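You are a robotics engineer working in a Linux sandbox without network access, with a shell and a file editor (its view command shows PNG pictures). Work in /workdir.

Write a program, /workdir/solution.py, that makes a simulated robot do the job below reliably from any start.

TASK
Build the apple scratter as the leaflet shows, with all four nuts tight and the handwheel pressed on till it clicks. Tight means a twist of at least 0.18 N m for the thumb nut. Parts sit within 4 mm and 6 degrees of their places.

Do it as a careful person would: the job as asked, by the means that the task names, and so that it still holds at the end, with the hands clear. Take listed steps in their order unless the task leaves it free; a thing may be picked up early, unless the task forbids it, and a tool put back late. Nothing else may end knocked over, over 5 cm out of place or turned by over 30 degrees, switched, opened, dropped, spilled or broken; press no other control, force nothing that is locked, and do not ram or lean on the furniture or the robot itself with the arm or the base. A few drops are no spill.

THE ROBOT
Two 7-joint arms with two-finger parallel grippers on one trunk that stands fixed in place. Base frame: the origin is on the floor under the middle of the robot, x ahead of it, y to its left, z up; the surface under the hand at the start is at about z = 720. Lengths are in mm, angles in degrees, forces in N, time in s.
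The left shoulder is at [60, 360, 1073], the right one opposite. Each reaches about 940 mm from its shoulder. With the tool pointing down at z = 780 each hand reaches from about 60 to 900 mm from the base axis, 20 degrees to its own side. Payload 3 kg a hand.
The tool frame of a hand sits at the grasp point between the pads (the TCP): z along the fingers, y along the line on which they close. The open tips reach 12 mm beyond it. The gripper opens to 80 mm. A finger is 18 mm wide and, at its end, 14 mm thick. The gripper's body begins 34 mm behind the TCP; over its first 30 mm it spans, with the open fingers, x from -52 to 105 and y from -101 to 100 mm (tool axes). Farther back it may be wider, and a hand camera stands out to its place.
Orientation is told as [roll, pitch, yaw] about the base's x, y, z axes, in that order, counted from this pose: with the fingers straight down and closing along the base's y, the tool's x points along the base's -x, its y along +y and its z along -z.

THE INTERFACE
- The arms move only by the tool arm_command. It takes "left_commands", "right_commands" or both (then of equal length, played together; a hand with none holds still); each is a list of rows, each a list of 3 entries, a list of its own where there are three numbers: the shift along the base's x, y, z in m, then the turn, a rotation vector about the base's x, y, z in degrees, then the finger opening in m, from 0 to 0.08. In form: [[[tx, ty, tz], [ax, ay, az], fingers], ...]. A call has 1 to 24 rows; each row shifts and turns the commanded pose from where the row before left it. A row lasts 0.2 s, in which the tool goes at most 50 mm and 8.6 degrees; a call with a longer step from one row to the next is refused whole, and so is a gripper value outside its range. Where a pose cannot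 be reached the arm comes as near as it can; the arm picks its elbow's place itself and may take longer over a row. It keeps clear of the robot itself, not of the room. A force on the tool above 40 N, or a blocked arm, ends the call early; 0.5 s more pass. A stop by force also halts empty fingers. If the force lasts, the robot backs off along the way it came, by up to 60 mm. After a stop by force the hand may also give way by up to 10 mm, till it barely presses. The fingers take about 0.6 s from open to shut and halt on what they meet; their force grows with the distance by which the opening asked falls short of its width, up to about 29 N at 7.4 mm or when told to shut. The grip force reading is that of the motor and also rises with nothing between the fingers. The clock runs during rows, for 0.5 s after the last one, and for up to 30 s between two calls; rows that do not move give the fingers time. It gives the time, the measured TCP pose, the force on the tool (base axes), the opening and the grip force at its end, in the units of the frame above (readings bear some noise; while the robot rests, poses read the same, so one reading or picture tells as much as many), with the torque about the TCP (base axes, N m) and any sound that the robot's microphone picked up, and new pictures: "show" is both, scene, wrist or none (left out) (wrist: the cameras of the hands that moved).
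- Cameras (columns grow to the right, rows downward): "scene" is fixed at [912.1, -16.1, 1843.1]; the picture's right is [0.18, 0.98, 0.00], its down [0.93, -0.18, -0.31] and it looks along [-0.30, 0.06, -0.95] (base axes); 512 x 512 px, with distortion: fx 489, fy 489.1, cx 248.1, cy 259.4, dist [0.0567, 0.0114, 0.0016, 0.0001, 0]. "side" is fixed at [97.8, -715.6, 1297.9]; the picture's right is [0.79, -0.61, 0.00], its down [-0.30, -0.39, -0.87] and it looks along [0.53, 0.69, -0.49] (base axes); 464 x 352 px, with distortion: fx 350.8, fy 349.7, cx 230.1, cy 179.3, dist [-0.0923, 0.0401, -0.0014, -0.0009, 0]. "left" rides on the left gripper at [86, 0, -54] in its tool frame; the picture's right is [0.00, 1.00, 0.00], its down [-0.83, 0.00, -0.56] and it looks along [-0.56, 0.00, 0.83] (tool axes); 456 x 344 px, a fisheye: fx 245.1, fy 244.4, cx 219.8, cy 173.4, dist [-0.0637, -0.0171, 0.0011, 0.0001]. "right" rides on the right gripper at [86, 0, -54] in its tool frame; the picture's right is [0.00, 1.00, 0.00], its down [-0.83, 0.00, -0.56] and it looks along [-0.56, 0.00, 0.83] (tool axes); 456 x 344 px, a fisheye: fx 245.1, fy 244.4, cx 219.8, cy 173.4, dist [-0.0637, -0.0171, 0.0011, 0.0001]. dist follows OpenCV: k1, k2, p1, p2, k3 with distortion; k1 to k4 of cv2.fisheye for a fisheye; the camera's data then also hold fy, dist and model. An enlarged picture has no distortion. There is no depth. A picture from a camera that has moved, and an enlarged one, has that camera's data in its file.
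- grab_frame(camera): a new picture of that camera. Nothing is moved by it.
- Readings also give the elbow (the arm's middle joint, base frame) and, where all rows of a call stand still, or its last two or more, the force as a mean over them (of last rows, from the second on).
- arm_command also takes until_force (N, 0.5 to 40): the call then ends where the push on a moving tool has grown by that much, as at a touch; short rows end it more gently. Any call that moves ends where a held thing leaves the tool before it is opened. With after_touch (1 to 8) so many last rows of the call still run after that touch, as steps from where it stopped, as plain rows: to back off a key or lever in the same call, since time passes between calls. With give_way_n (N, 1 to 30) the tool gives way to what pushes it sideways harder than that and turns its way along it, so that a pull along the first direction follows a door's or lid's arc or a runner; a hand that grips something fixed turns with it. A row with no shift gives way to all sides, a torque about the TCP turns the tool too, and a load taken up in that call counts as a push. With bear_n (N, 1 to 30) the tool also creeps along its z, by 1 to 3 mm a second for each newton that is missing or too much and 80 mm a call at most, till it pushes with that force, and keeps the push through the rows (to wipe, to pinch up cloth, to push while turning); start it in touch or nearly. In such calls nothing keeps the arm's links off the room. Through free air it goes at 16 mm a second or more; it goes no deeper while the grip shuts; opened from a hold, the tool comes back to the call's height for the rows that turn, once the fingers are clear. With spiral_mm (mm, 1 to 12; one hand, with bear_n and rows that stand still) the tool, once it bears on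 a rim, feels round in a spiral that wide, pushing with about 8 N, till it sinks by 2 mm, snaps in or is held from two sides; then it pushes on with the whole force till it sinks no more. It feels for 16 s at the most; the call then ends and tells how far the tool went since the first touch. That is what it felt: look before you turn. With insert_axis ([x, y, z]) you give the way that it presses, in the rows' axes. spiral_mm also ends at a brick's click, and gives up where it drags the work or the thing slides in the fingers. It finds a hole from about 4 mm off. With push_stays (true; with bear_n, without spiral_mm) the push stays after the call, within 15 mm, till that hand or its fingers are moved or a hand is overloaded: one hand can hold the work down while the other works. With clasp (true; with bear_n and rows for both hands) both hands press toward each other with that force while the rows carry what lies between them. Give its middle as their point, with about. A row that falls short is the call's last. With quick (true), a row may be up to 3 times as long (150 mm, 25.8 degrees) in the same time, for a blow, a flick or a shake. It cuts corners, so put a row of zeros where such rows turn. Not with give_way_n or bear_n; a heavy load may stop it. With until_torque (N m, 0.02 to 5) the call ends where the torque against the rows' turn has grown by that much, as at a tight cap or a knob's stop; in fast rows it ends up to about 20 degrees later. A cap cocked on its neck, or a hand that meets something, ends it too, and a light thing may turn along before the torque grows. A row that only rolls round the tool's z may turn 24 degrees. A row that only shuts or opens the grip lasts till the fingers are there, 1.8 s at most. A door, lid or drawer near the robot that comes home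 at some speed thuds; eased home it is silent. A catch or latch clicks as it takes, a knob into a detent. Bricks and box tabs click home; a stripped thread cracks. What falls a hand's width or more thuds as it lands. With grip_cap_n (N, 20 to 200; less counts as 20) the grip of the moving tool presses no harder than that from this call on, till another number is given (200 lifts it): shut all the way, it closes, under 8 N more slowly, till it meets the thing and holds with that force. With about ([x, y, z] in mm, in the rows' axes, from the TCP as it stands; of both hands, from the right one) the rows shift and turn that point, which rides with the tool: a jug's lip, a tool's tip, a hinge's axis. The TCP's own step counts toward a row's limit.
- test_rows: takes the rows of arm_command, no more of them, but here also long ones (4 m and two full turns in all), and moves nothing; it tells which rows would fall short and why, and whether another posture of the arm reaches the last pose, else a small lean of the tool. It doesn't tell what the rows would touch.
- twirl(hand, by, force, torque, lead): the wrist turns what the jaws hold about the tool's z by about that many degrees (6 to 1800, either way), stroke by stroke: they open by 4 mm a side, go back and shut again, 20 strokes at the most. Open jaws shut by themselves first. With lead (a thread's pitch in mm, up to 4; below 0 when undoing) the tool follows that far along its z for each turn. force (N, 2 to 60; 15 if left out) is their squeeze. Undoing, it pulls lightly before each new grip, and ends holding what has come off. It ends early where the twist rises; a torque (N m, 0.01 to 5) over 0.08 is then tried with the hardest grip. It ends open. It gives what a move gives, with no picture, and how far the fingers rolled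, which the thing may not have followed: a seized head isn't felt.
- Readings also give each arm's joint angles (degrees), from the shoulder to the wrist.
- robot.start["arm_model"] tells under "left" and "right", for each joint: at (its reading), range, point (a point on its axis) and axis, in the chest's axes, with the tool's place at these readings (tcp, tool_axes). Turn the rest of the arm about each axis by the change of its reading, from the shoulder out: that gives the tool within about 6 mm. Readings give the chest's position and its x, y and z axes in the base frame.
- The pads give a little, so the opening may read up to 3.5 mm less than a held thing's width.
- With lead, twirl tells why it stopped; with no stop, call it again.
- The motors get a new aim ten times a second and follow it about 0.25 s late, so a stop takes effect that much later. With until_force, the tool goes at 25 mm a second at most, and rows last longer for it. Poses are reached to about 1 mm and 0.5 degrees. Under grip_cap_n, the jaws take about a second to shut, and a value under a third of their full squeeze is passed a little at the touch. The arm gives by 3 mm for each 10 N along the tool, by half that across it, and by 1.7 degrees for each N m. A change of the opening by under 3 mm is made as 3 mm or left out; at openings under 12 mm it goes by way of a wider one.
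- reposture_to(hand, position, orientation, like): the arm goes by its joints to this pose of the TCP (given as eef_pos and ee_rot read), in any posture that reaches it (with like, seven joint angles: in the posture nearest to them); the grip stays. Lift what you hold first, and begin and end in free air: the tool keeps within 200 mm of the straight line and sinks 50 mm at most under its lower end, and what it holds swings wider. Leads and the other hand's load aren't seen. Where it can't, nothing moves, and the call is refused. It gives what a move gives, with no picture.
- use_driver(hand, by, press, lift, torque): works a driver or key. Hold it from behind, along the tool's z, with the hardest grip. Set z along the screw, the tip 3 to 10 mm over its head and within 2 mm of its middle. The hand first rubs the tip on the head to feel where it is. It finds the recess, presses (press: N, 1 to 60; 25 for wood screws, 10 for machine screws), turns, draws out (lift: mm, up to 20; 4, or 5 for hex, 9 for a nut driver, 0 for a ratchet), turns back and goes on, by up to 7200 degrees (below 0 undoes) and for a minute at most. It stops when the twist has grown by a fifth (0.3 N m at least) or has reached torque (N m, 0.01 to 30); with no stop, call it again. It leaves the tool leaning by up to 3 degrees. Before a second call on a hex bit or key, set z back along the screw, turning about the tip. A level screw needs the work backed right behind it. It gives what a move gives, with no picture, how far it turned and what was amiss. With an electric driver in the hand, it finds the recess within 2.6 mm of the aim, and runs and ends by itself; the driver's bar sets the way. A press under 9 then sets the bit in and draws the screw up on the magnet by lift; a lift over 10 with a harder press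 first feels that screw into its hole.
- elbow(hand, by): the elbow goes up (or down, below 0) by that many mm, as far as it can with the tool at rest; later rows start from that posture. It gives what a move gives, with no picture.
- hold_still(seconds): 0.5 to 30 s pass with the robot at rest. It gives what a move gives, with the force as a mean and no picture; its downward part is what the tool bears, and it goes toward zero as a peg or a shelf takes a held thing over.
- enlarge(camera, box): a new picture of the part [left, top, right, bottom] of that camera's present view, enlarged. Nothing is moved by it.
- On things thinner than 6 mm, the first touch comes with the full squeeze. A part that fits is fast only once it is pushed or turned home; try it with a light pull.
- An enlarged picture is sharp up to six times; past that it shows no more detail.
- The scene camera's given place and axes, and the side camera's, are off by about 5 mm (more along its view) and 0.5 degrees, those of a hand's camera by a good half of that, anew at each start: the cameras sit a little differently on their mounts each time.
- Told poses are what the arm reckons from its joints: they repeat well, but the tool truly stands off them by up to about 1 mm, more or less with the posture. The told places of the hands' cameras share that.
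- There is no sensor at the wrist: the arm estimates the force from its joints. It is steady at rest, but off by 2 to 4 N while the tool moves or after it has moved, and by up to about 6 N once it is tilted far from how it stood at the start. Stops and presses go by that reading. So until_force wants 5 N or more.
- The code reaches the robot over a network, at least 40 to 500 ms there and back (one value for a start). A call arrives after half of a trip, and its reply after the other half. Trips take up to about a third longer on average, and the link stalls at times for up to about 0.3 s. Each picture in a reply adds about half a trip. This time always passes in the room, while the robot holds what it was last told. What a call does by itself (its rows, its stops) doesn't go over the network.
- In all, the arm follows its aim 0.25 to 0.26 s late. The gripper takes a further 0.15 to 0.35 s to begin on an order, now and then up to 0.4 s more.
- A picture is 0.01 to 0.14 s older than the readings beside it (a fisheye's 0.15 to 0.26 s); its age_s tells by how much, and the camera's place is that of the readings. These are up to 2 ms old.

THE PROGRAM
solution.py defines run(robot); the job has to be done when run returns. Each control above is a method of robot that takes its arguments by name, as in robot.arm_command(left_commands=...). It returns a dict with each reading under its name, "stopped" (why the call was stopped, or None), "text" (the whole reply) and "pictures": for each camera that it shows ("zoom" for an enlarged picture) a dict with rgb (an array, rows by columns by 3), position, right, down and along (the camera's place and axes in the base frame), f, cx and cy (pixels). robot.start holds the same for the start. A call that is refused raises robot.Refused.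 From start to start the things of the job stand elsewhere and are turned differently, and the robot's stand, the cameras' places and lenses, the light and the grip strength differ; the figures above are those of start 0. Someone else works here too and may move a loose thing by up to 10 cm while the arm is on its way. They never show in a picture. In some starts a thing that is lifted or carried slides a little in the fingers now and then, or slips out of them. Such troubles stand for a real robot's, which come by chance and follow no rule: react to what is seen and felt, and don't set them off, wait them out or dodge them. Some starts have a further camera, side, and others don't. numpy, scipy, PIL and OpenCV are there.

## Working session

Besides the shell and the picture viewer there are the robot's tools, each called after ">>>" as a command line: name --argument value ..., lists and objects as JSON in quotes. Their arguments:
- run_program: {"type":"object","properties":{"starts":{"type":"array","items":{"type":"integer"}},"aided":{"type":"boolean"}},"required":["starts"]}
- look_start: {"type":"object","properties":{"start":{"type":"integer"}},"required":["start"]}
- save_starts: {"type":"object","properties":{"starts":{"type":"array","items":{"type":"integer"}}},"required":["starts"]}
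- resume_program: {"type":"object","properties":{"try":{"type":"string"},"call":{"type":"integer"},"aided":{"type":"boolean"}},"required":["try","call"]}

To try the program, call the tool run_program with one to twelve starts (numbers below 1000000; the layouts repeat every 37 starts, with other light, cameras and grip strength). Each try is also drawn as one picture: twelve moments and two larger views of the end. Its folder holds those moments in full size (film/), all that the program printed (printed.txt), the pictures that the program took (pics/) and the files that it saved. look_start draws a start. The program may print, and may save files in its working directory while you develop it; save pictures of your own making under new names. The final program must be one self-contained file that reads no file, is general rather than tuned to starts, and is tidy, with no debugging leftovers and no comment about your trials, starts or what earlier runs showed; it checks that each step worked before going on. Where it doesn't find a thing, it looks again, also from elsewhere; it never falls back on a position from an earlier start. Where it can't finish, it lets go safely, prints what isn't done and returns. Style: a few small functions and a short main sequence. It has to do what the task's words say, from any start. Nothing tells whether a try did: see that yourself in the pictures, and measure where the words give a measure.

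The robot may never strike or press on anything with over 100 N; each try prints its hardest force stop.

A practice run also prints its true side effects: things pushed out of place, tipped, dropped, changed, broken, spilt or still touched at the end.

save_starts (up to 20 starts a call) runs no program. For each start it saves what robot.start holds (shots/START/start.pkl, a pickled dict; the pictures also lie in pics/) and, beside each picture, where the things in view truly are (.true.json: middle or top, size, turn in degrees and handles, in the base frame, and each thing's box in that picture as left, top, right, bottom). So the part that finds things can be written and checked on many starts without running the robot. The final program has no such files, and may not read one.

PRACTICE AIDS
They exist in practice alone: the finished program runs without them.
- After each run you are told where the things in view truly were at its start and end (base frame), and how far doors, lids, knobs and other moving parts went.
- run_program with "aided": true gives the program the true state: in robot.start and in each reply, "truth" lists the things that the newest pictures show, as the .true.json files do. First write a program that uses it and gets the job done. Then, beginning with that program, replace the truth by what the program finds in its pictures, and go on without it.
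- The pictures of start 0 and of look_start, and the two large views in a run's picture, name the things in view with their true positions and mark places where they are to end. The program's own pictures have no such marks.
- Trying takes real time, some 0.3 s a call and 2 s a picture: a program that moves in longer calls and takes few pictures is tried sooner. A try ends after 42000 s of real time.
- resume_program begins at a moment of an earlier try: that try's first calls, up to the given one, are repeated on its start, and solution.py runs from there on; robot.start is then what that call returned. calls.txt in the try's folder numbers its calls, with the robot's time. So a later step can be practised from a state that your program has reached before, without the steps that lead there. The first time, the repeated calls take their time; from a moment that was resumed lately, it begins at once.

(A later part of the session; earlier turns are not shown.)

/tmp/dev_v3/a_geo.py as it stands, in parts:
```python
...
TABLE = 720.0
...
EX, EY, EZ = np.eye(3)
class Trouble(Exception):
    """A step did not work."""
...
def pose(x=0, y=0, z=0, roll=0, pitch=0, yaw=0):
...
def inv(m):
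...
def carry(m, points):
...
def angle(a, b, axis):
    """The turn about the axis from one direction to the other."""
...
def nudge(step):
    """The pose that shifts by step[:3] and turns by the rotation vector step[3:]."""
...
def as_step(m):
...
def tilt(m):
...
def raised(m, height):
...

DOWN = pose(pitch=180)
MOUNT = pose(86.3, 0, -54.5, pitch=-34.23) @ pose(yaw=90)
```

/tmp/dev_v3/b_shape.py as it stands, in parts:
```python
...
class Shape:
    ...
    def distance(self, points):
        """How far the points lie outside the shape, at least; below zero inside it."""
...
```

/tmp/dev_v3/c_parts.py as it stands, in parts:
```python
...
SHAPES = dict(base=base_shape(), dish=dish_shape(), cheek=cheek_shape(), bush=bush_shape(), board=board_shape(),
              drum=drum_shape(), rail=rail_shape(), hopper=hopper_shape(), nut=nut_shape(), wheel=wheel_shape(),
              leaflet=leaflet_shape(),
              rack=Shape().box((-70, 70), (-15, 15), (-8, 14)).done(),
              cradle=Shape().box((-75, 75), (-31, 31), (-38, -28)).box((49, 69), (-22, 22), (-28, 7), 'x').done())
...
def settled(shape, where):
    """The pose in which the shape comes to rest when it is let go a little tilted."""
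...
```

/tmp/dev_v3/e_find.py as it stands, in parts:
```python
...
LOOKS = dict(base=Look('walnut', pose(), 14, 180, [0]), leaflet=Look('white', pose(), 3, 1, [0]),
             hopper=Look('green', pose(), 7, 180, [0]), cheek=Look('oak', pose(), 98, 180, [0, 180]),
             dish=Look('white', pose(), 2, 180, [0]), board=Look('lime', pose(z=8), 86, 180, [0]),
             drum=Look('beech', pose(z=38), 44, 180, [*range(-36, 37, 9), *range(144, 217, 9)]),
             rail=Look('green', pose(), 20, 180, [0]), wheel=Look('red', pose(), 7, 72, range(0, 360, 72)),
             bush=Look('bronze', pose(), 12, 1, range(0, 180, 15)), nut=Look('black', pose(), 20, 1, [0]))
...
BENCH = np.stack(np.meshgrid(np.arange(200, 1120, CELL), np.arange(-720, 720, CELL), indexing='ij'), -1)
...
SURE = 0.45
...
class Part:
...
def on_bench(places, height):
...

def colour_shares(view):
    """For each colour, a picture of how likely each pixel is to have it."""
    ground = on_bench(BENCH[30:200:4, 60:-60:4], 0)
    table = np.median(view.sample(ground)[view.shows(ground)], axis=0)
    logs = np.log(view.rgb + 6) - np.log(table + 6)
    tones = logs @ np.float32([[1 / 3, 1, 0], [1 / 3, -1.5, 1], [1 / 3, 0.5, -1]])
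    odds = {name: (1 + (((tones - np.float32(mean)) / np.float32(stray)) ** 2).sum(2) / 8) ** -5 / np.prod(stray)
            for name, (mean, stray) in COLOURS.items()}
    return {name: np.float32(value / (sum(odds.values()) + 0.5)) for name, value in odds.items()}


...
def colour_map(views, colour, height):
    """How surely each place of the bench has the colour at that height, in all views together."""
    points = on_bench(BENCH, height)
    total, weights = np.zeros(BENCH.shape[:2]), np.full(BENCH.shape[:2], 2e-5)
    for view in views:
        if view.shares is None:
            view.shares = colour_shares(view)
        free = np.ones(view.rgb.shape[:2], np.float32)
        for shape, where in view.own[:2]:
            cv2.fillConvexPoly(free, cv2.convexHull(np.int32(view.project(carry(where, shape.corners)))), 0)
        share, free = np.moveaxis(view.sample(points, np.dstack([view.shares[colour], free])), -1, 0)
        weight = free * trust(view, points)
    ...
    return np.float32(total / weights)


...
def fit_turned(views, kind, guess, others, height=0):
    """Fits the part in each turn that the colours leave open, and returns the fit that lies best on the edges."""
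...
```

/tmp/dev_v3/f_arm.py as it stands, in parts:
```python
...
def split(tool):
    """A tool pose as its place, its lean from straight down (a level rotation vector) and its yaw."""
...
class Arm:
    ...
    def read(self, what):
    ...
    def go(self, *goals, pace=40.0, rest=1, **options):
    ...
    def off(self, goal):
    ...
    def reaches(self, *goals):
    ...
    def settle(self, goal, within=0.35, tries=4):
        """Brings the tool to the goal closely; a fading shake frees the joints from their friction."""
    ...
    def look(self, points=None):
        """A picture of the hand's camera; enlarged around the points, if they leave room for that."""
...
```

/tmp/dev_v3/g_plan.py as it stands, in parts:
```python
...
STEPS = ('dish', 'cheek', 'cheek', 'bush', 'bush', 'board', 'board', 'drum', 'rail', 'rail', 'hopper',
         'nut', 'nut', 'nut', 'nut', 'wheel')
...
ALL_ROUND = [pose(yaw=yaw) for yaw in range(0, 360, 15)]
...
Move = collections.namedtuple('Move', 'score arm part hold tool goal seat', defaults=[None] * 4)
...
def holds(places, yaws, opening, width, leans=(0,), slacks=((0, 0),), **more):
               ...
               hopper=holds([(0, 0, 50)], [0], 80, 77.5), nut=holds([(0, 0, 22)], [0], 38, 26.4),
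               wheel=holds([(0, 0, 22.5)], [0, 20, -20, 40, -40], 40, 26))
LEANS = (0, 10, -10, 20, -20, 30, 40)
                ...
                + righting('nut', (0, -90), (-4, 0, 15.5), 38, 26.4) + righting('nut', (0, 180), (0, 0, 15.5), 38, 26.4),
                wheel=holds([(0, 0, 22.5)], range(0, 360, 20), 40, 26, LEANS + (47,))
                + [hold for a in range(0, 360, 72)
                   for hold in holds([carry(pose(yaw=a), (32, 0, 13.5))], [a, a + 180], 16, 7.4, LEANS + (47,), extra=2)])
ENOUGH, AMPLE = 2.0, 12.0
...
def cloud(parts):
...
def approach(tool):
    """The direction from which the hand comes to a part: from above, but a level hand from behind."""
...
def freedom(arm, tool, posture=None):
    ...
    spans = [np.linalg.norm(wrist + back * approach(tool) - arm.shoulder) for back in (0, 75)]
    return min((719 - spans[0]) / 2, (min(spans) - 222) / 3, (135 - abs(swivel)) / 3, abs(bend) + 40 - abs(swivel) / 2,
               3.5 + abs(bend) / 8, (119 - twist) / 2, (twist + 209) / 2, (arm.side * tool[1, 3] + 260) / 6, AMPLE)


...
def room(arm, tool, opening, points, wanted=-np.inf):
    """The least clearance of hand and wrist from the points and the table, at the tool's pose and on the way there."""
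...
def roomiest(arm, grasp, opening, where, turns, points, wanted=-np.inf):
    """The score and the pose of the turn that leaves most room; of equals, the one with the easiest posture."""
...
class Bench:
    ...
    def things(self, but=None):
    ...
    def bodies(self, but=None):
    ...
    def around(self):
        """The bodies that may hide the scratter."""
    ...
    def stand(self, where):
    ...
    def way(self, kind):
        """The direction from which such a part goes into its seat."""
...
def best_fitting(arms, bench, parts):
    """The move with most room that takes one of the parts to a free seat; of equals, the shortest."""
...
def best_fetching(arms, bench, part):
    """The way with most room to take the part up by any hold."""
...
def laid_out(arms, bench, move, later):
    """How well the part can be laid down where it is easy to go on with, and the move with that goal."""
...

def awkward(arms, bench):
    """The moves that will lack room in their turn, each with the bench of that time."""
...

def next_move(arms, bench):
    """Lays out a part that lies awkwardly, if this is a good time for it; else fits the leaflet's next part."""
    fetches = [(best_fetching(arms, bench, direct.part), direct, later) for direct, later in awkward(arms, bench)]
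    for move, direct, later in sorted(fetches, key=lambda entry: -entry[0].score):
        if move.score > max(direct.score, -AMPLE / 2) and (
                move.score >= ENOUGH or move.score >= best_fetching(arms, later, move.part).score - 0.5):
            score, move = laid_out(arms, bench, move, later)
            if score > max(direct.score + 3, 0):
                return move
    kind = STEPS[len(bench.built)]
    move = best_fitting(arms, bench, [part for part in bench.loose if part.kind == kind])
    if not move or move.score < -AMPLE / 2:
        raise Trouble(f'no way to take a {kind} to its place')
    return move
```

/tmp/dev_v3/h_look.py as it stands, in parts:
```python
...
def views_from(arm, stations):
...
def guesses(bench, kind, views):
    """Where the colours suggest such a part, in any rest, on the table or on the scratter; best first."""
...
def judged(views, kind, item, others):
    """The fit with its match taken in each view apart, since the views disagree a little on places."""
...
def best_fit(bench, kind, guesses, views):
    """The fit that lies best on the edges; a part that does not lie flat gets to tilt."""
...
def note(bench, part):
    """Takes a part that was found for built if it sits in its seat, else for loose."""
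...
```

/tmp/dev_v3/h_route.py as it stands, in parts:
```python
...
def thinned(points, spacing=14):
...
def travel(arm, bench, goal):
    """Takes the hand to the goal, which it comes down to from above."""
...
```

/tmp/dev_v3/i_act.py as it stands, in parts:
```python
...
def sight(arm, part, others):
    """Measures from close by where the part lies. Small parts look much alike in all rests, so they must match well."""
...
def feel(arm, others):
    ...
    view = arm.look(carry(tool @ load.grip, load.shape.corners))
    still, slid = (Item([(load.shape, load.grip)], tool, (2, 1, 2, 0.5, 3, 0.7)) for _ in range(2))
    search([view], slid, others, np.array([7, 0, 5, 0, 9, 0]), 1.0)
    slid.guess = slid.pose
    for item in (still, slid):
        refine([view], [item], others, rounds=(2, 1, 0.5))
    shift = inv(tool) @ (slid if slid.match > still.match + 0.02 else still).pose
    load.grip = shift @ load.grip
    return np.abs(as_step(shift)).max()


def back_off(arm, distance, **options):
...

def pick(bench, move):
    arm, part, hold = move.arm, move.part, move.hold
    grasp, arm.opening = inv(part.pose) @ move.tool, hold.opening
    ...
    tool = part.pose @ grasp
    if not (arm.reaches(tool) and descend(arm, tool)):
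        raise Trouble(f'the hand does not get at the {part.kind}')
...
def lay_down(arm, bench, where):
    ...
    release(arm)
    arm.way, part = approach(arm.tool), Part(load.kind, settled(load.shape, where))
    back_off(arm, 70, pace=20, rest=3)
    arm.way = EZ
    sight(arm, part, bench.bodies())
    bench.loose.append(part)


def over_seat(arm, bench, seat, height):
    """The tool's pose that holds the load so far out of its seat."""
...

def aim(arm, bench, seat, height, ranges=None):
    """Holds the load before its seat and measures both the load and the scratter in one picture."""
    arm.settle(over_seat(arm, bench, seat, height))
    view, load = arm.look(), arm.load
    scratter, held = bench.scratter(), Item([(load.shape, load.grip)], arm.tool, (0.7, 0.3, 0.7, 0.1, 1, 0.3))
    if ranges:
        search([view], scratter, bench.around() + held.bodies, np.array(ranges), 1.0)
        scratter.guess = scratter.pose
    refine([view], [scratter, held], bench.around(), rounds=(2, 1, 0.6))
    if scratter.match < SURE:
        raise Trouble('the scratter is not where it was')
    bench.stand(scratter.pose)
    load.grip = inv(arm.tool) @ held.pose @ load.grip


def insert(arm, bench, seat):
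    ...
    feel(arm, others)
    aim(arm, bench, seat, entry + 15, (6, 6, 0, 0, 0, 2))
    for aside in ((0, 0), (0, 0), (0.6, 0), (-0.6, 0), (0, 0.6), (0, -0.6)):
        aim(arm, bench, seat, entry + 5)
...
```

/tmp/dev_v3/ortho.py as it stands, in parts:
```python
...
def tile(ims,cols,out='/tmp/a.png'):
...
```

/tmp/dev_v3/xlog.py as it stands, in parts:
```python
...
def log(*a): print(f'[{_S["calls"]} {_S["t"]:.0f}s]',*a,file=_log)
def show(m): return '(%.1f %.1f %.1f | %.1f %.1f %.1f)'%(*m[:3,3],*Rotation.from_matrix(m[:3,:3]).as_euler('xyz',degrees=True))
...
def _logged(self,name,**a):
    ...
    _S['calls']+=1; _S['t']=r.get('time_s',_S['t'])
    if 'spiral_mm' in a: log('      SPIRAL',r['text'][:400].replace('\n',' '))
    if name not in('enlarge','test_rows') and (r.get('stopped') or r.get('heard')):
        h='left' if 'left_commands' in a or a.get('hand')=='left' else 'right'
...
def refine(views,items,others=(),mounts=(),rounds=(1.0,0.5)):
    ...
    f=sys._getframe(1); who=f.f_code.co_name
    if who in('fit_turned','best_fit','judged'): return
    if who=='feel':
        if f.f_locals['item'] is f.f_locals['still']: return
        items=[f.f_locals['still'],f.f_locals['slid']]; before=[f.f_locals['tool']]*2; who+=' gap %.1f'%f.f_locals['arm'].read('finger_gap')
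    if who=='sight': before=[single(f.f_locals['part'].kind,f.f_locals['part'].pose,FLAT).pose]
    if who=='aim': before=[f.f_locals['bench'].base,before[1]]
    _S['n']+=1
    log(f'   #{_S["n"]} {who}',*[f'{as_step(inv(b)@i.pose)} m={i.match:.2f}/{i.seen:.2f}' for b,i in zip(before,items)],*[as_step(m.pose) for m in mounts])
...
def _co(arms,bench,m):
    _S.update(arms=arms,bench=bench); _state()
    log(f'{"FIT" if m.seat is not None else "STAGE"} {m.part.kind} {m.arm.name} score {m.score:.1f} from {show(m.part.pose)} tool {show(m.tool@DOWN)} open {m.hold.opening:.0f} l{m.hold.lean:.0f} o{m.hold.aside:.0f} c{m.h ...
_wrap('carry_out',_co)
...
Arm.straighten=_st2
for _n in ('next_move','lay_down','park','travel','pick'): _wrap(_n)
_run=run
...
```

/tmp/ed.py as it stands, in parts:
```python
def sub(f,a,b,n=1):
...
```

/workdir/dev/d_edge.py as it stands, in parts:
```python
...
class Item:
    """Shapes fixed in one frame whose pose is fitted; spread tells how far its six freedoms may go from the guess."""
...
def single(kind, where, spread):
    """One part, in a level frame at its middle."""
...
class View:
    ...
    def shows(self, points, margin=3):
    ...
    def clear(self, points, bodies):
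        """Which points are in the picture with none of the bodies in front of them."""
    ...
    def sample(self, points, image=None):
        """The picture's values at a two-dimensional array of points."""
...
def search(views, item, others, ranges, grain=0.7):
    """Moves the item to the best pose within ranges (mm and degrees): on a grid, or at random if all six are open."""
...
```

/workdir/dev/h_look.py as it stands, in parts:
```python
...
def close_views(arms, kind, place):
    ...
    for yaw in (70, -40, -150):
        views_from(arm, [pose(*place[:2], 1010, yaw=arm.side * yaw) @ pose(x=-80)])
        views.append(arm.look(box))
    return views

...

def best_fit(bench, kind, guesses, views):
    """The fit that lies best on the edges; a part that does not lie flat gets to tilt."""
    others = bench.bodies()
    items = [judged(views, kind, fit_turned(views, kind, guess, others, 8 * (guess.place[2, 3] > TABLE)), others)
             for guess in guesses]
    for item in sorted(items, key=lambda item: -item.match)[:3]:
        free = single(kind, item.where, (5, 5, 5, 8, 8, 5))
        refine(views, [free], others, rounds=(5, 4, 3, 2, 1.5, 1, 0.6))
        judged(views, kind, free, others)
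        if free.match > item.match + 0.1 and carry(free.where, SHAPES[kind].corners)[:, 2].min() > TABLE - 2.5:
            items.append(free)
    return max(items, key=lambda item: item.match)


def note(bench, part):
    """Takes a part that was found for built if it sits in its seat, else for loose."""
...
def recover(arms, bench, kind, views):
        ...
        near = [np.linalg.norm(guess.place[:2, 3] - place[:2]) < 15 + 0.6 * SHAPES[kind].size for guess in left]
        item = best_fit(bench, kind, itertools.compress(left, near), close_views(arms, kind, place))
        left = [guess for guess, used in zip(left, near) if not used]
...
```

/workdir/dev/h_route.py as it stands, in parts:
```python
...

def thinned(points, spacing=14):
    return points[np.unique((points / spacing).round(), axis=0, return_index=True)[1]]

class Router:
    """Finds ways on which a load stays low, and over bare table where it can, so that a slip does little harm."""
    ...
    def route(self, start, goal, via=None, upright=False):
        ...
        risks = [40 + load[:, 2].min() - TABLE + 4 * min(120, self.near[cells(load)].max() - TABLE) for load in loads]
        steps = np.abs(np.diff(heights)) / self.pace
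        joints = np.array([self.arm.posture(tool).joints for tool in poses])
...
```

```bash
cd /workdir; python3 - <<'EOF'
exec(open('/tmp/ed.py').read())
# colours
sub('e_find.py','''def colour_shares(view):
    """For each colour, a picture of how likely each pixel is to have it."""
    ground = on_bench(BENCH[30:200:4, 60:-60:4], 0)
    table = np.median(view.sample(ground)[view.shows(ground)], axis=0)
''','''def colour_shares(view, wide):
    """For each colour, a picture of how likely each pixel is to have it; a wide view tells the table's colour."""
    ground = on_bench(BENCH[30:200:4, 60:-60:4], 0)
    table = np.median(wide.sample(ground)[wide.shows(ground)], axis=0)
''')
sub('e_find.py','view.shares = colour_shares(view)','view.shares = colour_shares(view, view)')
s=open('dev/h_route.py').read(); a=s.index('def thinned'); b=s.index('class Router'); th=s[a:b]; open('dev/h_route.py','w').write(s[:a]+s[b:])
sub('a_geo.py','DOWN = pose(pitch=180)',th+'DOWN = pose(pitch=180)')
open('dev/e_find.py','a').write('''

def within_colour(kind, middle, views, others):
    """A pose in any turn that keeps the part within its colour in all the views, bred from random ones."""
    shape, rng = SHAPES[kind], np.random.default_rng(0)
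    line = np.linspace(-1, 1, 64) * (1.4 * shape.size + 15)
    grid = middle + np.stack(np.meshgrid(line, line, line, indexing='ij'), -1).reshape(64, -1, 3)
    seen = np.array([view.clear(grid.reshape(-1, 3), others).reshape(64, -1) for view in views])
    shares = np.array([view.sample(grid, view.shares[LOOKS[kind].colour]) for view in views])
    solid = np.where(seen, shares, 0.6).prod(0) * seen.any(0) - (grid[..., 2] < TABLE - 3)
    solid = np.pad(solid.reshape(64, 64, 64)[1:-1, 1:-1, 1:-1], 1)
    points, odds = thinned(shape.skin, shape.size / 5) - shape.centre, solid.clip(0).ravel() ** 2 + 1e-12
    places, turns = rng.choice(grid.reshape(-1, 3), 4000, p=odds / odds.sum()), Rotation.random(4000, rng)
    for spread in np.geomspace(0.25, 0.02, 16):
        at = (places[:, None] + points @ turns.inv().as_matrix() - middle - line[0]) / (line[1] - line[0])
        kept = np.tile(np.argsort(-solid[tuple(at.round().astype(int).clip(0, 63).T)].mean(0))[:200], 8)
        noise = np.vstack([np.zeros((200, 6)), rng.normal(0, spread, (1400, 6))])
        places, turns = places[kept] + 0.6 * shape.size * noise[:, :3], Rotation.from_rotvec(noise[:, 3:]) * turns[kept]
    return nudge(np.r_[places[0], turns[0].as_rotvec(degrees=True)]) @ pose(*-shape.centre)


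def look_alikes(kind):
    """The turns of the part after which it fills much the same room."""
    shape, extent = SHAPES[kind], np.ptp(SHAPES[kind].corners, axis=0)
    if kind == 'wheel':
        return [pose(yaw=yaw) for yaw in LOOKS[kind].turns]
    return [nudge(np.r_[shape.centre, turn.as_rotvec(degrees=True)]) @ pose(*-shape.centre)
            for turn in Rotation.create_group('O') if np.allclose(np.abs(turn.apply(extent)), extent, atol=8)]


def fit_tumbled(views, kind, middle, others):
    """Fits of a part that may lie or lean in any way."""
    rough, shape = within_colour(kind, middle, views, others), SHAPES[kind]
    for turn in look_alikes(kind):
        item = single(kind, rough @ turn, (5, 5, 5, 8, 8, 8))
        for reach in (20, 12, 6):
            search(views, item, others, reach * np.repeat([1, min(2, 50 / shape.size)], 3), reach / 5)
        item.guess = item.pose
        refine(views, [item], others, rounds=(2, 1.5, 1, 0.6))
        if carry(item.where, shape.corners)[:, 2].min() > TABLE - 4:
            yield item
''')
sub('h_look.py','''        views_from(arm, [pose(*place[:2], 1010, yaw=arm.side * yaw) @ pose(x=-80)])
        views.append(arm.look(box))
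''','''        wide, = views_from(arm, [pose(*place[:2], 1010, yaw=arm.side * yaw) @ pose(x=-80)])
        views.append(arm.look(box))
        views[-1].shares = colour_shares(views[-1], wide)
''')
s=open('dev/h_look.py').read()
a=s.index('def best_fit('); b=s.index('def note(')
s=s[:a]+'''def best_fit(bench, kind, guesses, views):
    """The fit that lies best on the edges: in one of the part's rests, unless another way of lying is clearly better."""
    others, middle = bench.bodies(), carry(guesses[0].place @ guesses[0].look.rest, SHAPES[kind].centre)
    items = [judged(views, kind, fit_turned(views, kind, guess, others, 8 * (guess.place[2, 3] > TABLE)), others)
             for guess in guesses]
    best = max(item.match for item in items)
    for item in fit_tumbled(views, kind, middle, others) if best < 0.72 else ():
        if judged(views, kind, item, others).match > max(best, SURE) + 0.07:
            items.append(item)
    return max(items, key=lambda item: item.match)


'''+s[b:]
s=s.replace("itertools.compress(left, near), close_views","list(itertools.compress(left, near)), close_views")
open('dev/h_look.py','w').write(s)
sub('xlog.py',"if who in('fit_turned','best_fit','judged'): return","if who in('fit_turned','best_fit','judged','fit_tumbled'): return")

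# planning
sub('g_plan.py',"wheel=holds([(0, 0, 22.5)], [0, 20, -20, 40, -40], 40, 26))","wheel=holds([(0, 0, 24)], [0, 20, -20, 40, -40], 40, 26))")
sub('g_plan.py','''wheel=holds([(0, 0, 22.5)], range(0, 360, 20), 40, 26, LEANS + (47,))
                + [hold for a in range(0, 360, 72)
                   for hold in holds([carry(pose(yaw=a), (32, 0, 13.5))], [a, a + 180], 16, 7.4, LEANS + (47,), extra=2)])''','''wheel=holds([(0, 0, 24)], range(0, 360, 20), 40, 26, LEANS))''')
sub('g_plan.py',"abs(bend) + 40 - abs(swivel) / 2,","(2 * abs(bend) + 45 - abs(swivel)) / 3,")
sub('g_plan.py','''def awkward(arms, bench):''','''def touches(part):
    """Low places on the part's top on which the shut fingertips can press."""
    corners = carry(part.pose, part.shape.corners)
    lines = [np.arange(low, high, 3) for low, high in zip(corners.min(0), corners.max(0))]
    grid = np.stack(np.meshgrid(*lines, indexing='ij'), -1)
    inside = np.array([part.shape.distance(carry(inv(part.pose), plane.reshape(-1, 3))) < 0 for plane in grid])
    tops = np.float32((inside.reshape(grid.shape[:3]) * lines[2]).max(2)) + 1.5
    firm = (tops > TABLE) & (tops < TABLE + 35) & (cv2.dilate(tops, np.ones((9, 9))) < tops + 10)
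    depth = cv2.distanceTransform(np.pad(np.uint8(firm), 1), cv2.DIST_L2, 3)[1:-1, 1:-1]
    points = np.dstack([grid[:, :, 0, :2], tops])[firm][np.argsort(-depth[firm])]
    return thinned(points, 28)


def clear_shifts(arms, bench, part):
    """Shifts that take the part clear of its neighbours and of the table's edge, and within easy reach; best first."""
    tree, footprint = cKDTree(cloud(bench.things(but=part))[:, :2]), thinned(cloud([part]), 6)[:, :2]
    middle = footprint.mean(0)

    def plight(shift):
        x, y = middle + shift[:2]
        reach = min(np.linalg.norm((x, y) - arm.shoulder[:2]) for arm in arms)
        return (45 - tree.query(footprint + shift[:2])[0]).clip(0).max() + sum(max(0, v) for v in (reach - 770, 390 - x, abs(y) - 500))

    def scraping(shift):
        return sum((8 - tree.query(footprint + share * shift[:2])[0]).clip(0).mean() for share in np.linspace(0, 1, 9))

    shifts = [length * turn[:3, 0] for length in (45, 75, 110) for turn in ALL_ROUND]
    shifts = [shift for shift in shifts if plight(shift) < plight(0 * EZ) - 10 and scraping(shift) <= 0.7 * scraping(0 * EZ)]
    return sorted(shifts, key=lambda shift: plight(shift) + 5 * scraping(shift) + np.linalg.norm(shift) / 10)


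def best_drag(arms, bench, part):
    """A move without a hold: the fingertips press on a large part and draw it over the table."""
    shifts = clear_shifts(arms, bench, part)[:8] if part.shape.size > 30 else []
    points, own, moves = cloud(bench.things(but=part)), cloud([part]), []
    for place, lean, arm in itertools.product(touches(part) if shifts else (), (0, 15, 30, 42), arms):
        tips = pose(pitch=lean) @ DOWN @ pose(9 * bool(lean), 0, -12)
        score, at = roomiest(arm, tips, 0, pose(*place), ALL_ROUND, np.vstack([points, own[own[:, 2] > place[2] + 14]]), 0)
        moves.append(Move(score, arm, part, None, at @ tips))
    best = Move(-np.inf, None, part)
    for rank, shift in enumerate(shifts):
        for move in sorted(moves, key=by_score, reverse=True)[:40]:
            ahead, aside = carry(pose(yaw=-angle(EX, shift, EZ)), move.tool[:3, 3] - own.mean(0))[:2]
            score = min(move.score, 6, *(room(move.arm, pose(*k * shift) @ move.tool, 0, points) for k in (0.5, 1)))
            score -= (abs(aside) + max(0, -ahead)) / 25 + rank / 4 + (1 + move.tool[2, 2]) * 4
            best = max(best, move._replace(score=score, goal=pose(*shift) @ part.pose), key=by_score)
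    return best


def awkward(arms, bench):''')
s=open('dev/g_plan.py').read()
a=s.index('def next_move(')
s=s[:a]+'''def next_move(arms, bench):
    """Lays out or draws in a part that lies awkwardly, if this is a good time for it; else fits the leaflet's next part."""
    fetches = [(best_fetching(arms, bench, direct.part), direct, later) for direct, later in awkward(arms, bench)]
    for move, direct, later in sorted(fetches, key=lambda entry: -entry[0].score):
        if move.score < ENOUGH:
            if move.score < best_fetching(arms, later, move.part).score - 0.5 > -AMPLE / 2:
                continue
            drag = best_drag(arms, bench, move.part)
            if drag.score > max(move.score, direct.score, 0):
                return drag
        if move.score > max(direct.score, -AMPLE / 2):
            score, move = laid_out(arms, bench, move, later)
            if score > max(direct.score + 3, 0):
                return move
    kind = STEPS[len(bench.built)]
    move = best_fitting(arms, bench, [part for part in bench.loose if part.kind == kind])
    if not move or move.score < -AMPLE / 2:
        raise Trouble(f'no way to take a {kind} to its place')
    return move
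'''
open('dev/g_plan.py','w').write(s)

# acting
s=open('dev/i_act.py').read()
a=s.index('def pick('); b=s.index("    if not (arm.reaches(tool)")
s=s[:a]+'''def reach_for(bench, move, opening):
    """Brings the hand before the part and looks at it; tells the tool's pose at the part as it lies now."""
    arm, part = move.arm, move.part
    grasp, arm.opening = inv(part.pose) @ move.tool, opening
    arm.failed.append(move.tool)
    travel(arm, bench, pose(*70 * approach(move.tool)) @ move.tool)
    arm.way = approach(move.tool)
    bench.loose.remove(part)
    sight(arm, part, bench.bodies())
    return part.pose @ grasp


def step_back(arm, bench, kind, where):
    """Draws back from a part that was left there, and looks how it lies."""
    arm.way, part = approach(arm.tool), Part(kind, settled(SHAPES[kind], where))
    back_off(arm, 70, pace=20, rest=3)
    arm.way = EZ
    sight(arm, part, bench.bodies())
    bench.loose.append(part)


def drag(bench, move):
    arm, part = move.arm, move.part
    shift = move.goal @ inv(part.pose)
    tool = reach_for(bench, move, 0)
    arm.go(raised(tool, 14), until_force=8)
    if not arm.go(raised(tool, -7), pace=2, until_force=5) or arm.off(tool) > 8:
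        raise Trouble(f'the fingertips do not get at the {part.kind}')
    arm.go(shift @ arm.tool, pace=6, bear_n=7)
    where = shift @ part.pose
    step_back(arm, bench, part.kind, raised(where, TABLE - carry(where, part.shape.corners)[:, 2].min()))
    arm.failed.pop()


def pick(bench, move):
    arm, part, hold = move.arm, move.part, move.hold
    tool = reach_for(bench, move, hold.opening)
'''+s[b:]
open('dev/i_act.py','w').write(s)
sub('i_act.py','''    arm.way, part = approach(arm.tool), Part(load.kind, settled(load.shape, where))
    back_off(arm, 70, pace=20, rest=3)
    arm.way = EZ
    sight(arm, part, bench.bodies())
    bench.loose.append(part)


def over_seat''','''    step_back(arm, bench, load.kind, where)


def over_seat''')
sub('i_act.py','''    still, slid = (Item([(load.shape, load.grip)], tool, (2, 1, 2, 0.5, 3, 0.7)) for _ in range(2))
    search([view], slid, others, np.array([7, 0, 5, 0, 9, 0]), 1.0)
    slid.guess = slid.pose
    for item in (still, slid):
        refine([view], [item], others, rounds=(2, 1, 0.5))
    shift = inv(tool) @ (slid if slid.match > still.match + 0.02 else still).pose
    load.grip = shift @ load.grip
    return np.abs(as_step(shift)).max()
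''','''    best = None
    for ranges, grain in (((0, 0, 0, 0, 0, 0), 1), ((7, 0, 5, 0, 9, 0), 1), ((14, 0, 12, 0, 24, 0), 2)):
        item = Item([(load.shape, load.grip)], tool, (2, 1, 2, 0.5, 3, 0.7))
        search([view], item, others, np.array(ranges), grain)
        item.guess = item.pose
        refine([view], [item], others, rounds=(2, 1, 0.5))
        if best is None or item.match > best.match + 0.02 * grain ** 2:
            best = item
    if best.match < SURE:
        raise Trouble(f'the {load.kind} has turned in the fingers')
    load.grip = inv(tool) @ best.pose @ load.grip
    return np.abs(as_step(inv(tool) @ best.pose)).max()
''')
sub('i_act.py','''    aim(arm, bench, seat, entry + 15, (6, 6, 0, 0, 0, 2))
''','''    aim(arm, bench, seat, entry + 15, kind != 'hopper')
''')
sub('i_act.py','''def aim(arm, bench, seat, height, ranges=None):
    """Holds the load before its seat and measures both the load and the scratter in one picture."""
    arm.settle(over_seat(arm, bench, seat, height))
    view, load = arm.look(), arm.load
    scratter, held = bench.scratter(), Item([(load.shape, load.grip)], arm.tool, (0.7, 0.3, 0.7, 0.1, 1, 0.3))
    if ranges:
        search([view], scratter, bench.around() + held.bodies, np.array(ranges), 1.0)
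        scratter.guess = scratter.pose
    refine([view], [scratter, held], bench.around(), rounds=(2, 1, 0.6))
    if scratter.match < SURE:
        raise Trouble('the scratter is not where it was')
    bench.stand(scratter.pose)
    load.grip = inv(arm.tool) @ held.pose @ load.grip
''','''def size_up(arm, bench, held=(), widely=True):
    """Measures where the scratter stands, in one picture with what the hand holds."""
    view, scratter = arm.look(), bench.scratter()
    if widely:
        search([view], scratter, bench.around() + [item.bodies[0] for item in held], np.array([6, 6, 0, 0, 0, 2]), 1.0)
        scratter.guess = scratter.pose
    refine([view], [scratter, *held], bench.around(), rounds=(2, 1, 0.6))
    if scratter.match < SURE:
        raise Trouble('the scratter is not where it was')
    bench.stand(scratter.pose)


def aim(arm, bench, seat, height, widely=False):
    """Holds the load before its seat and measures both."""
    arm.settle(over_seat(arm, bench, seat, height))
    held = Item([(arm.load.shape, arm.load.grip)], arm.tool, (0.7, 0.3, 0.7, 0.1, 1, 0.3))
    size_up(arm, bench, [held], widely)
    arm.load.grip = inv(arm.tool) @ held.pose @ arm.load.grip
''')
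sub('j_main.py','''    pick(bench, move)
    if move.seat is None:''','''    if move.hold is None:
        return drag(bench, move)
    if kind == 'hopper' and move.seat is not None:  # once in the hand it will hide the scratter
        travel(arm, bench, raised(move.goal, 60) @ move.hold.pose)
        size_up(arm, bench)
    pick(bench, move)
    if move.seat is None:''')
sub('h_route.py',"        steps = np.abs(np.diff(heights)) / self.pace","        risks = np.add(risks, [2 * tilt(tool @ self.arm.load.grip) if self.arm.load else 0 for tool in poses])\n        steps = np.abs(np.diff(heights)) / self.pace")
# logger
sub('xlog.py','''    if who=='feel':
        if f.f_locals['item'] is f.f_locals['still']: return
        items=[f.f_locals['still'],f.f_locals['slid']]; before=[f.f_locals['tool']]*2; who+=' gap %.1f'%f.f_locals['arm'].read('finger_gap')
''','''    if who=='feel':
        L=f.f_locals
        if L['grain']<2: return
        items=[L['best'],L['item']]; before=[L['tool']]*2; who+=' gap %.1f'%L['arm'].read('finger_gap')
        if items[1].match<items[0].match+.08: items=items[::-1]
''')
sub('xlog.py',"    if who=='aim': before=[f.f_locals['bench'].base,before[1]]","    if who=='size_up': who='aim'; before=[f.f_locals['bench'].base,before[-1]]")
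sub('xlog.py','''    log(f'{"FIT" if''','''    if m.hold is None: return log(f'DRAG {m.part.kind} {m.arm.name} score {m.score:.1f} from {show(m.part.pose)} tool {show(m.tool@DOWN)} to {show(m.goal)}')
    log(f'{"FIT" if''')
sub('xlog.py',"    if 'spiral_mm' in a: log('      SPIRAL',r['text'][:400].replace('\\n',' '))","    if 'bear_n' in a: h='left' if 'left_commands' in a else 'right'; log('      BEAR',r.get(h+'_eef_pos'),r.get(h+'_force'))")
sub('xlog.py',"'travel','pick')","'travel','pick','drag')")
s=open('/tmp/steps.py').read()
s=s.replace("('FIT','STAGE','TIGHTEN')","('FIT','STAGE','TIGHTEN','DRAG')").replace("k=int(float(ms[1])>float(ms[0])+.02)","k=1").replace("('BEST','SPIRAL',","('BEST','SLIP','BEAR',")
s=s.replace("cur+=' !!'+r[8:]","cur+=' !!'+r[11:].split(' ',1)[1][:45]").replace("' STOP:'+r[r.index('STOP')+5:][:70]","' STOP:'+re.sub(r'stopped in row (\\d+) \\(\\w+ hand\\): ',r'r\\1 ',r[r.index('STOP')+5:])[:28]")
open('/tmp/steps.py','w').write(s)
s=open('/tmp/p6.py').read()
s=s.replace("    h=m.hold\n","    h=m.hold\n    if h is None: return f'DRAG {m.part.kind}({m.part.pose[0,3]:.0f},{m.part.pose[1,3]:.0f}){m.arm.name[0]} {m.score:.1f} by {(m.goal-m.part.pose)[:2,3].round()} tool {show(m.tool@DOWN)}'\n").replace("if m.score<5 or len(b.built)","if m.score<5 or len(b.built) or m.hold is None").replace("tuple(m.hold),","m.hold and tuple(m.hold),")
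open('/tmp/p6.py','w').write(s)
EOF
./build.sh dev/xlog.py; (python3 /tmp/p6.py 14 15 26 > /tmp/o1.txt 2>&1 &  python3 /tmp/p6.py 0 3 5 33 > /tmp/o2.txt 2>&1; wait); cat /tmp/o1.txt /tmp/o2.txt | cut -c1-330
```

```text
14  n n b @0[nut(812,18)r 3.2 l40] @0[DRAG wheel(942,-252)r 3.0 by [-72. -19.] tool (894.6 -250.0 745.4 | 0.00 30.00 150.00)] w 30s/3
15  r @0[DRAG wheel(932,-237)r 4.4 by [-53. -53.] tool (894.2 -271.8 745.4 | 0.00 30.00 150.00)] w @0[nut(874,43)l -1.0 l31 o21 c-4] 25s/4
26  r n @0[nut(914,249)l 4.4 l-26 o24 c3] @0[nut(834,-25)r 1.3 l-15 c8] @0[DRAG wheel(941,-370)r 0.3 by [-72.  19.] tool (939.9 -370.7 760.4 | 0.00 42.00 180.00)] w 42s/6
0  c n r n n 26s/3
3  n w n @0[nut(829,31)l 3.1 l37 c6] 33s/4
5  b w b n n 35s/3
33  w n @0[nut(867,-84)r 3.6 l22 o24 c4] @0[nut(838,-15)r -0.8 l-17 c9] n 40s/5
```

```bash
cd /workdir && ls && wc -l dev/*.py && cat build.sh && cat dev/xlog.py && cat dev/xdrop.py
```

```text
__pycache__
build.sh
dev
mont.py
pics
runs
shots
solution.py
start0
tab.py
    80 dev/a_geo.py
   120 dev/b_shape.py
   135 dev/c_parts.py
   192 dev/d_edge.py
    34 dev/dv.py
    27 dev/e2.py
    35 dev/e3.py
    29 dev/e4.py
   184 dev/e_find.py
   182 dev/f_arm.py
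   390 dev/g_plan.py
   177 dev/h_look.py
    70 dev/h_route.py
   321 dev/i_act.py
    74 dev/j_main.py
    28 dev/ortho.py
    73 dev/x1.py
    68 dev/x2.py
    14 dev/x2a.py
    27 dev/x3.py
    22 dev/x4.py
    20 dev/x5.py
    17 dev/x6.py
    29 dev/xdbg.py
    40 dev/xdrop.py
    58 dev/xlib.py
    92 dev/xlog.py
    32 dev/xtruth.py
  2570 total
#!/bin/bash
# build.sh [extra files]: concatenates the modules
cd /workdir; cat dev/[a-w]_*.py "$@" > solution.py; python3 -m py_compile solution.py


import pickle, time, sys, traceback
import warnings; warnings.simplefilter('ignore')
np.set_printoptions(suppress=True,precision=2,linewidth=220)
_log=open('log.txt','w',buffering=1); _S=dict(n=0,calls=0,t=0,link=None,arms=None,bench=None)
def log(*a): print(f'[{_S["calls"]} {_S["t"]:.0f}s]',*a,file=_log)
def show(m): return '(%.1f %.1f %.1f | %.1f %.1f %.1f)'%(*m[:3,3],*Rotation.from_matrix(m[:3,:3]).as_euler('xyz',degrees=True))
def draw(view,items,others=(),label=''):
    im=(255*(view.rgb[:,:,::-1]/255)**.75).astype(np.uint8).copy()
    for e in gather([view],items,others,2):
        w=e.nearest(np.zeros(e.count),max(0.4,e.pixel))[1]
        for q,k in zip(view.project(e.points),w):
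            cv2.circle(im,(int(q[0]*16),int(q[1]*16)),12,(255,255,0) if k>.4 else (255,0,255),-1,cv2.LINE_AA,4)
    cv2.putText(im,label,(3,14),0,.45,(0,255,255))
    return im
_call=Link.call
def _logged(self,name,**a):
    try: r=_call(self,name,**a)
    except self.robot.Refused as e: log('REFUSED',name,str(e)[:200]); raise
    _S['calls']+=1; _S['t']=r.get('time_s',_S['t'])
    if 'bear_n' in a: h='left' if 'left_commands' in a else 'right'; log('      BEAR',r.get(h+'_eef_pos'),r.get(h+'_force'))
    if name not in('enlarge','test_rows') and (r.get('stopped') or r.get('heard')):
        h='left' if 'left_commands' in a or a.get('hand')=='left' else 'right'
        log('     ',name,'in',[f.name for f in traceback.extract_stack()[-5:-1] if f.name not in('send','go','w')][-2:],'STOP',str(r.get('stopped'))[:160],'heard',r.get('heard'),'F',r.get(h+'_force'),'T',r.get(h+'_ft_torque'),'at',r.get(h+'_eef_pos'))
    if name=='test_rows' and 'every row' not in r['text']: log('      test_rows',r['text'][:200])
    return r
Link.call=_logged
_refine=refine
def refine(views,items,others=(),mounts=(),rounds=(1.0,0.5)):
    before=[i.pose.copy() for i in items]
    _refine(views,items,others,mounts,rounds)
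    f=sys._getframe(1); who=f.f_code.co_name
    if who in('fit_turned','best_fit','judged','fit_tumbled'): return
    if who=='feel':
        L=f.f_locals
        if L['grain']<2: return
        items=[L['best'],L['item']]; before=[L['tool']]*2; who+=' gap %.1f'%L['arm'].read('finger_gap')
        if items[1].match<items[0].match+.08: items=items[::-1]
    if who=='sight': before=[single(f.f_locals['part'].kind,f.f_locals['part'].pose,FLAT).pose]
    if who=='size_up': who='aim'; before=[f.f_locals['bench'].base,before[-1]]
    _S['n']+=1
    log(f'   #{_S["n"]} {who}',*[f'{as_step(inv(b)@i.pose)} m={i.match:.2f}/{i.seen:.2f}' for b,i in zip(before,items)],*[as_step(m.pose) for m in mounts])
    if len(views)==1: cv2.imwrite(f'd{_S["n"]:03d}.jpg',draw(views[0],items[-1:] if who.startswith('feel') else items,others,f'{_S["n"]} {who}'),[1,88])
def _wrap(name,before=None,after=None):
    real=globals()[name]
    def w(*a,**k):
        if before: before(*a,**k)
        try: r=real(*a,**k)
        except Trouble as e:
            if not getattr(e,'seen',0): e.seen=1; log('TROUBLE in',name,e); _state()
            raise
        if after: after(r,*a,**k)
        return r
    globals()[name]=w
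def _state():
    b,arms=_S['bench'],_S['arms']
    if b: pickle.dump(dict(base=b.base,built=b.built,thread=b.thread,loose=[(p.kind,p.pose) for p in b.loose],fixed=[(p.kind,p.pose) for p in b.fixed],mounts=[a.mount_error.pose for a in arms],shifts=[a.shifts for a in arms],openings=[a.opening for a in arms]),open(f'state_{_S["calls"]}.pkl','wb'))
def _co(arms,bench,m):
    _S.update(arms=arms,bench=bench); _state()
    if m.hold is None: return log(f'DRAG {m.part.kind} {m.arm.name} score {m.score:.1f} from {show(m.part.pose)} tool {show(m.tool@DOWN)} to {show(m.goal)}')
    log(f'{"FIT" if m.seat is not None else "STAGE"} {m.part.kind} {m.arm.name} score {m.score:.1f} from {show(m.part.pose)} tool {show(m.tool@DOWN)} open {m.hold.opening:.0f} l{m.hold.lean:.0f} o{m.hold.aside:.0f} c{m.hold.cant:.0f} t{m.hold.turn} to {show(m.goal)}')
_wrap('carry_out',_co)
_wrap('tighten',lambda arms,b:(_state(),log('TIGHTEN',b.built[-1][1][:2,3],[window(a,b,b.built[-1][1]) for a in arms])))
_wrap('nut_height',after=lambda r,*a:log('      height %.2f'%r))
_wrap('off_seat',after=lambda r,arm,b,seat:log('      off seat',as_step(inv(b.base@seat)@arm.tool@arm.load.grip),'F',arm.read('force')))
_wrap('close_in',after=lambda r,arms,d:log('      close_in',d,[round(float(np.dot(a.read('force'),a.way)),1) for a in arms]))
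def _fl(b):
    _S['bench']=b; log('FOUND',b.missing(),'built',len(b.built),'base',show(b.base),' '.join(f'{p.kind}({p.pose[0,3]:.0f},{p.pose[1,3]:.0f},{heading(p.pose):.0f})' for p in b.loose+b.fixed))
def _keep(views): return [dict(picture={**v.lens,'rgb':np.uint8(v.rgb)},mount=v.mount_error.pose,own=[w for _,w in v.own]) for v in views]
_wrap('first_survey',lambda arms:_S.update(arms=arms),after=lambda r,arms:_fl(r))
_wrap('survey',after=lambda r,arms,b,k:_fl(b))
def _gs(r,b,kind,views):
    _S['bench']=b; _state(); log('GUESSES',kind,' '.join(f'{g.score:.2f}({g.place[0,3]:.0f},{g.place[1,3]:.0f},{g.place[2,3]-TABLE:.0f},{tilt(g.look.rest):.0f})' for g in r[:6]))
    pickle.dump(_keep(views),open(f'views_{_S["calls"]}.pkl','wb'))
_wrap('guesses',after=_gs)
def _bf(r,b,kind,gs,views):
    log('BEST',kind,show(r.where),'m=%.2f/%.2f'%(r.match,r.seen)); pickle.dump(_keep(views),open(f'close_{_S["calls"]}.pkl','wb'))
    ims=[cv2.resize(draw(v,[r],b.bodies(),kind),(340,340)) for v in views]; cv2.imwrite(f'best_{_S["calls"]}.jpg',np.hstack(ims))
_wrap('best_fit',after=_bf)
_st=Arm.straighten
def _st2(self):
    j=self.read('joint angles')[2]; t=self.tool; _st(self)
    if abs(j)>25 and t[2,3]<1000 or abs(self.read('joint angles')[2])>10 or self.off(t)>5: log('      drift %.0f -> %.0f'%(j,self.read('joint angles')[2]),'z %.0f'%t[2,3],np.round(self.read('joint angles')),self.posture(t).joints.round())
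Arm.straighten=_st2
for _n in ('next_move','lay_down','park','travel','pick','drag'): _wrap(_n)
_run=run
def run(robot):
    t=time.process_time()
    try: _run(robot)
    except Exception as e: log('CRASH',traceback.format_exc()); print('CRASH',repr(e)[:100])
    log('END cpu %.0f'%(time.process_time()-t))


STOP_AT=10
def sabotage(arms,bench,kind,roll,pitch):
    options=[]
    for part in [p for p in bench.loose if p.kind==kind]:
        pts=cloud(bench.things(but=part)); options+=[take(a,part,h,pts) for a in arms for h in FITTING[kind]]
    move=max(options,key=by_score)
    if move.score<3: return
    arm=alone(arms,move.arm); log('SABOTAGE',kind,roll,pitch); pick(bench,move._replace(seat=None))
    tree=cKDTree(cloud(bench.things())[:,:2]); best=None
    for xy in SPOTS:
        if xy[0]<400 or abs(xy[1])>480 or arm.side*xy[1]<0: continue
        for yaw in (0,90,-90,180):
            tool=pose(*xy,820,yaw=arm.bearing(xy)+yaw)@pose(roll=roll,pitch=pitch)@DOWN
            gap=min(tree.query(carry(tool@arm.load.grip,arm.load.shape.corners)[:,:2])[0].min(),110)
            if (best is None or gap>best[0]) and freedom(arm,tool)>5: best=gap,tool
    tool=best[1]; tool=raised(tool,Router(arm,bench).least_height(tool)-tool[2,3]-10)
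    travel(arm,bench,tool); log('   drop from',show(arm.tool@arm.load.grip)); arm.fingers(80); arm.load=None
    arm.must_go(pose(*-40*arm.tool[:3,2])@arm.tool); withdraw(arm)
_fs=first_survey
def first_survey(arms):
    bench=_fs(arms); rng=np.random.default_rng(int(abs(bench.base[0,3]*7+bench.base[1,3])))
    big=dict(board=(30,0),cheek=(35,0),rail=(55,0),drum=(0,0))
    jobs=[('nut',0,rng.uniform(55,100)),('bush',rng.choice([0,55]),rng.uniform(55,100))]+[(k,*big[k]) for k in rng.permutation(list(big))[:2]]
    jobs[1]=('bush',55,0) if jobs[1][1] else jobs[1]
    for job in jobs:
        try: sabotage(arms,bench,*job)
        except Trouble as e: log('TROUBLE in sabotage',e); clear_hands(arms,bench)
    survey(arms,bench,0)
    return bench
_nm=next_move
class Enough(BaseException): pass
def next_move(arms,bench):
    if len(bench.built)>=STOP_AT: raise Enough
    return _nm(arms,bench)
_run2=run
def run(robot):
    try: _run2(robot)
    except Enough: print('stopped at',STOP_AT); log('END')
```

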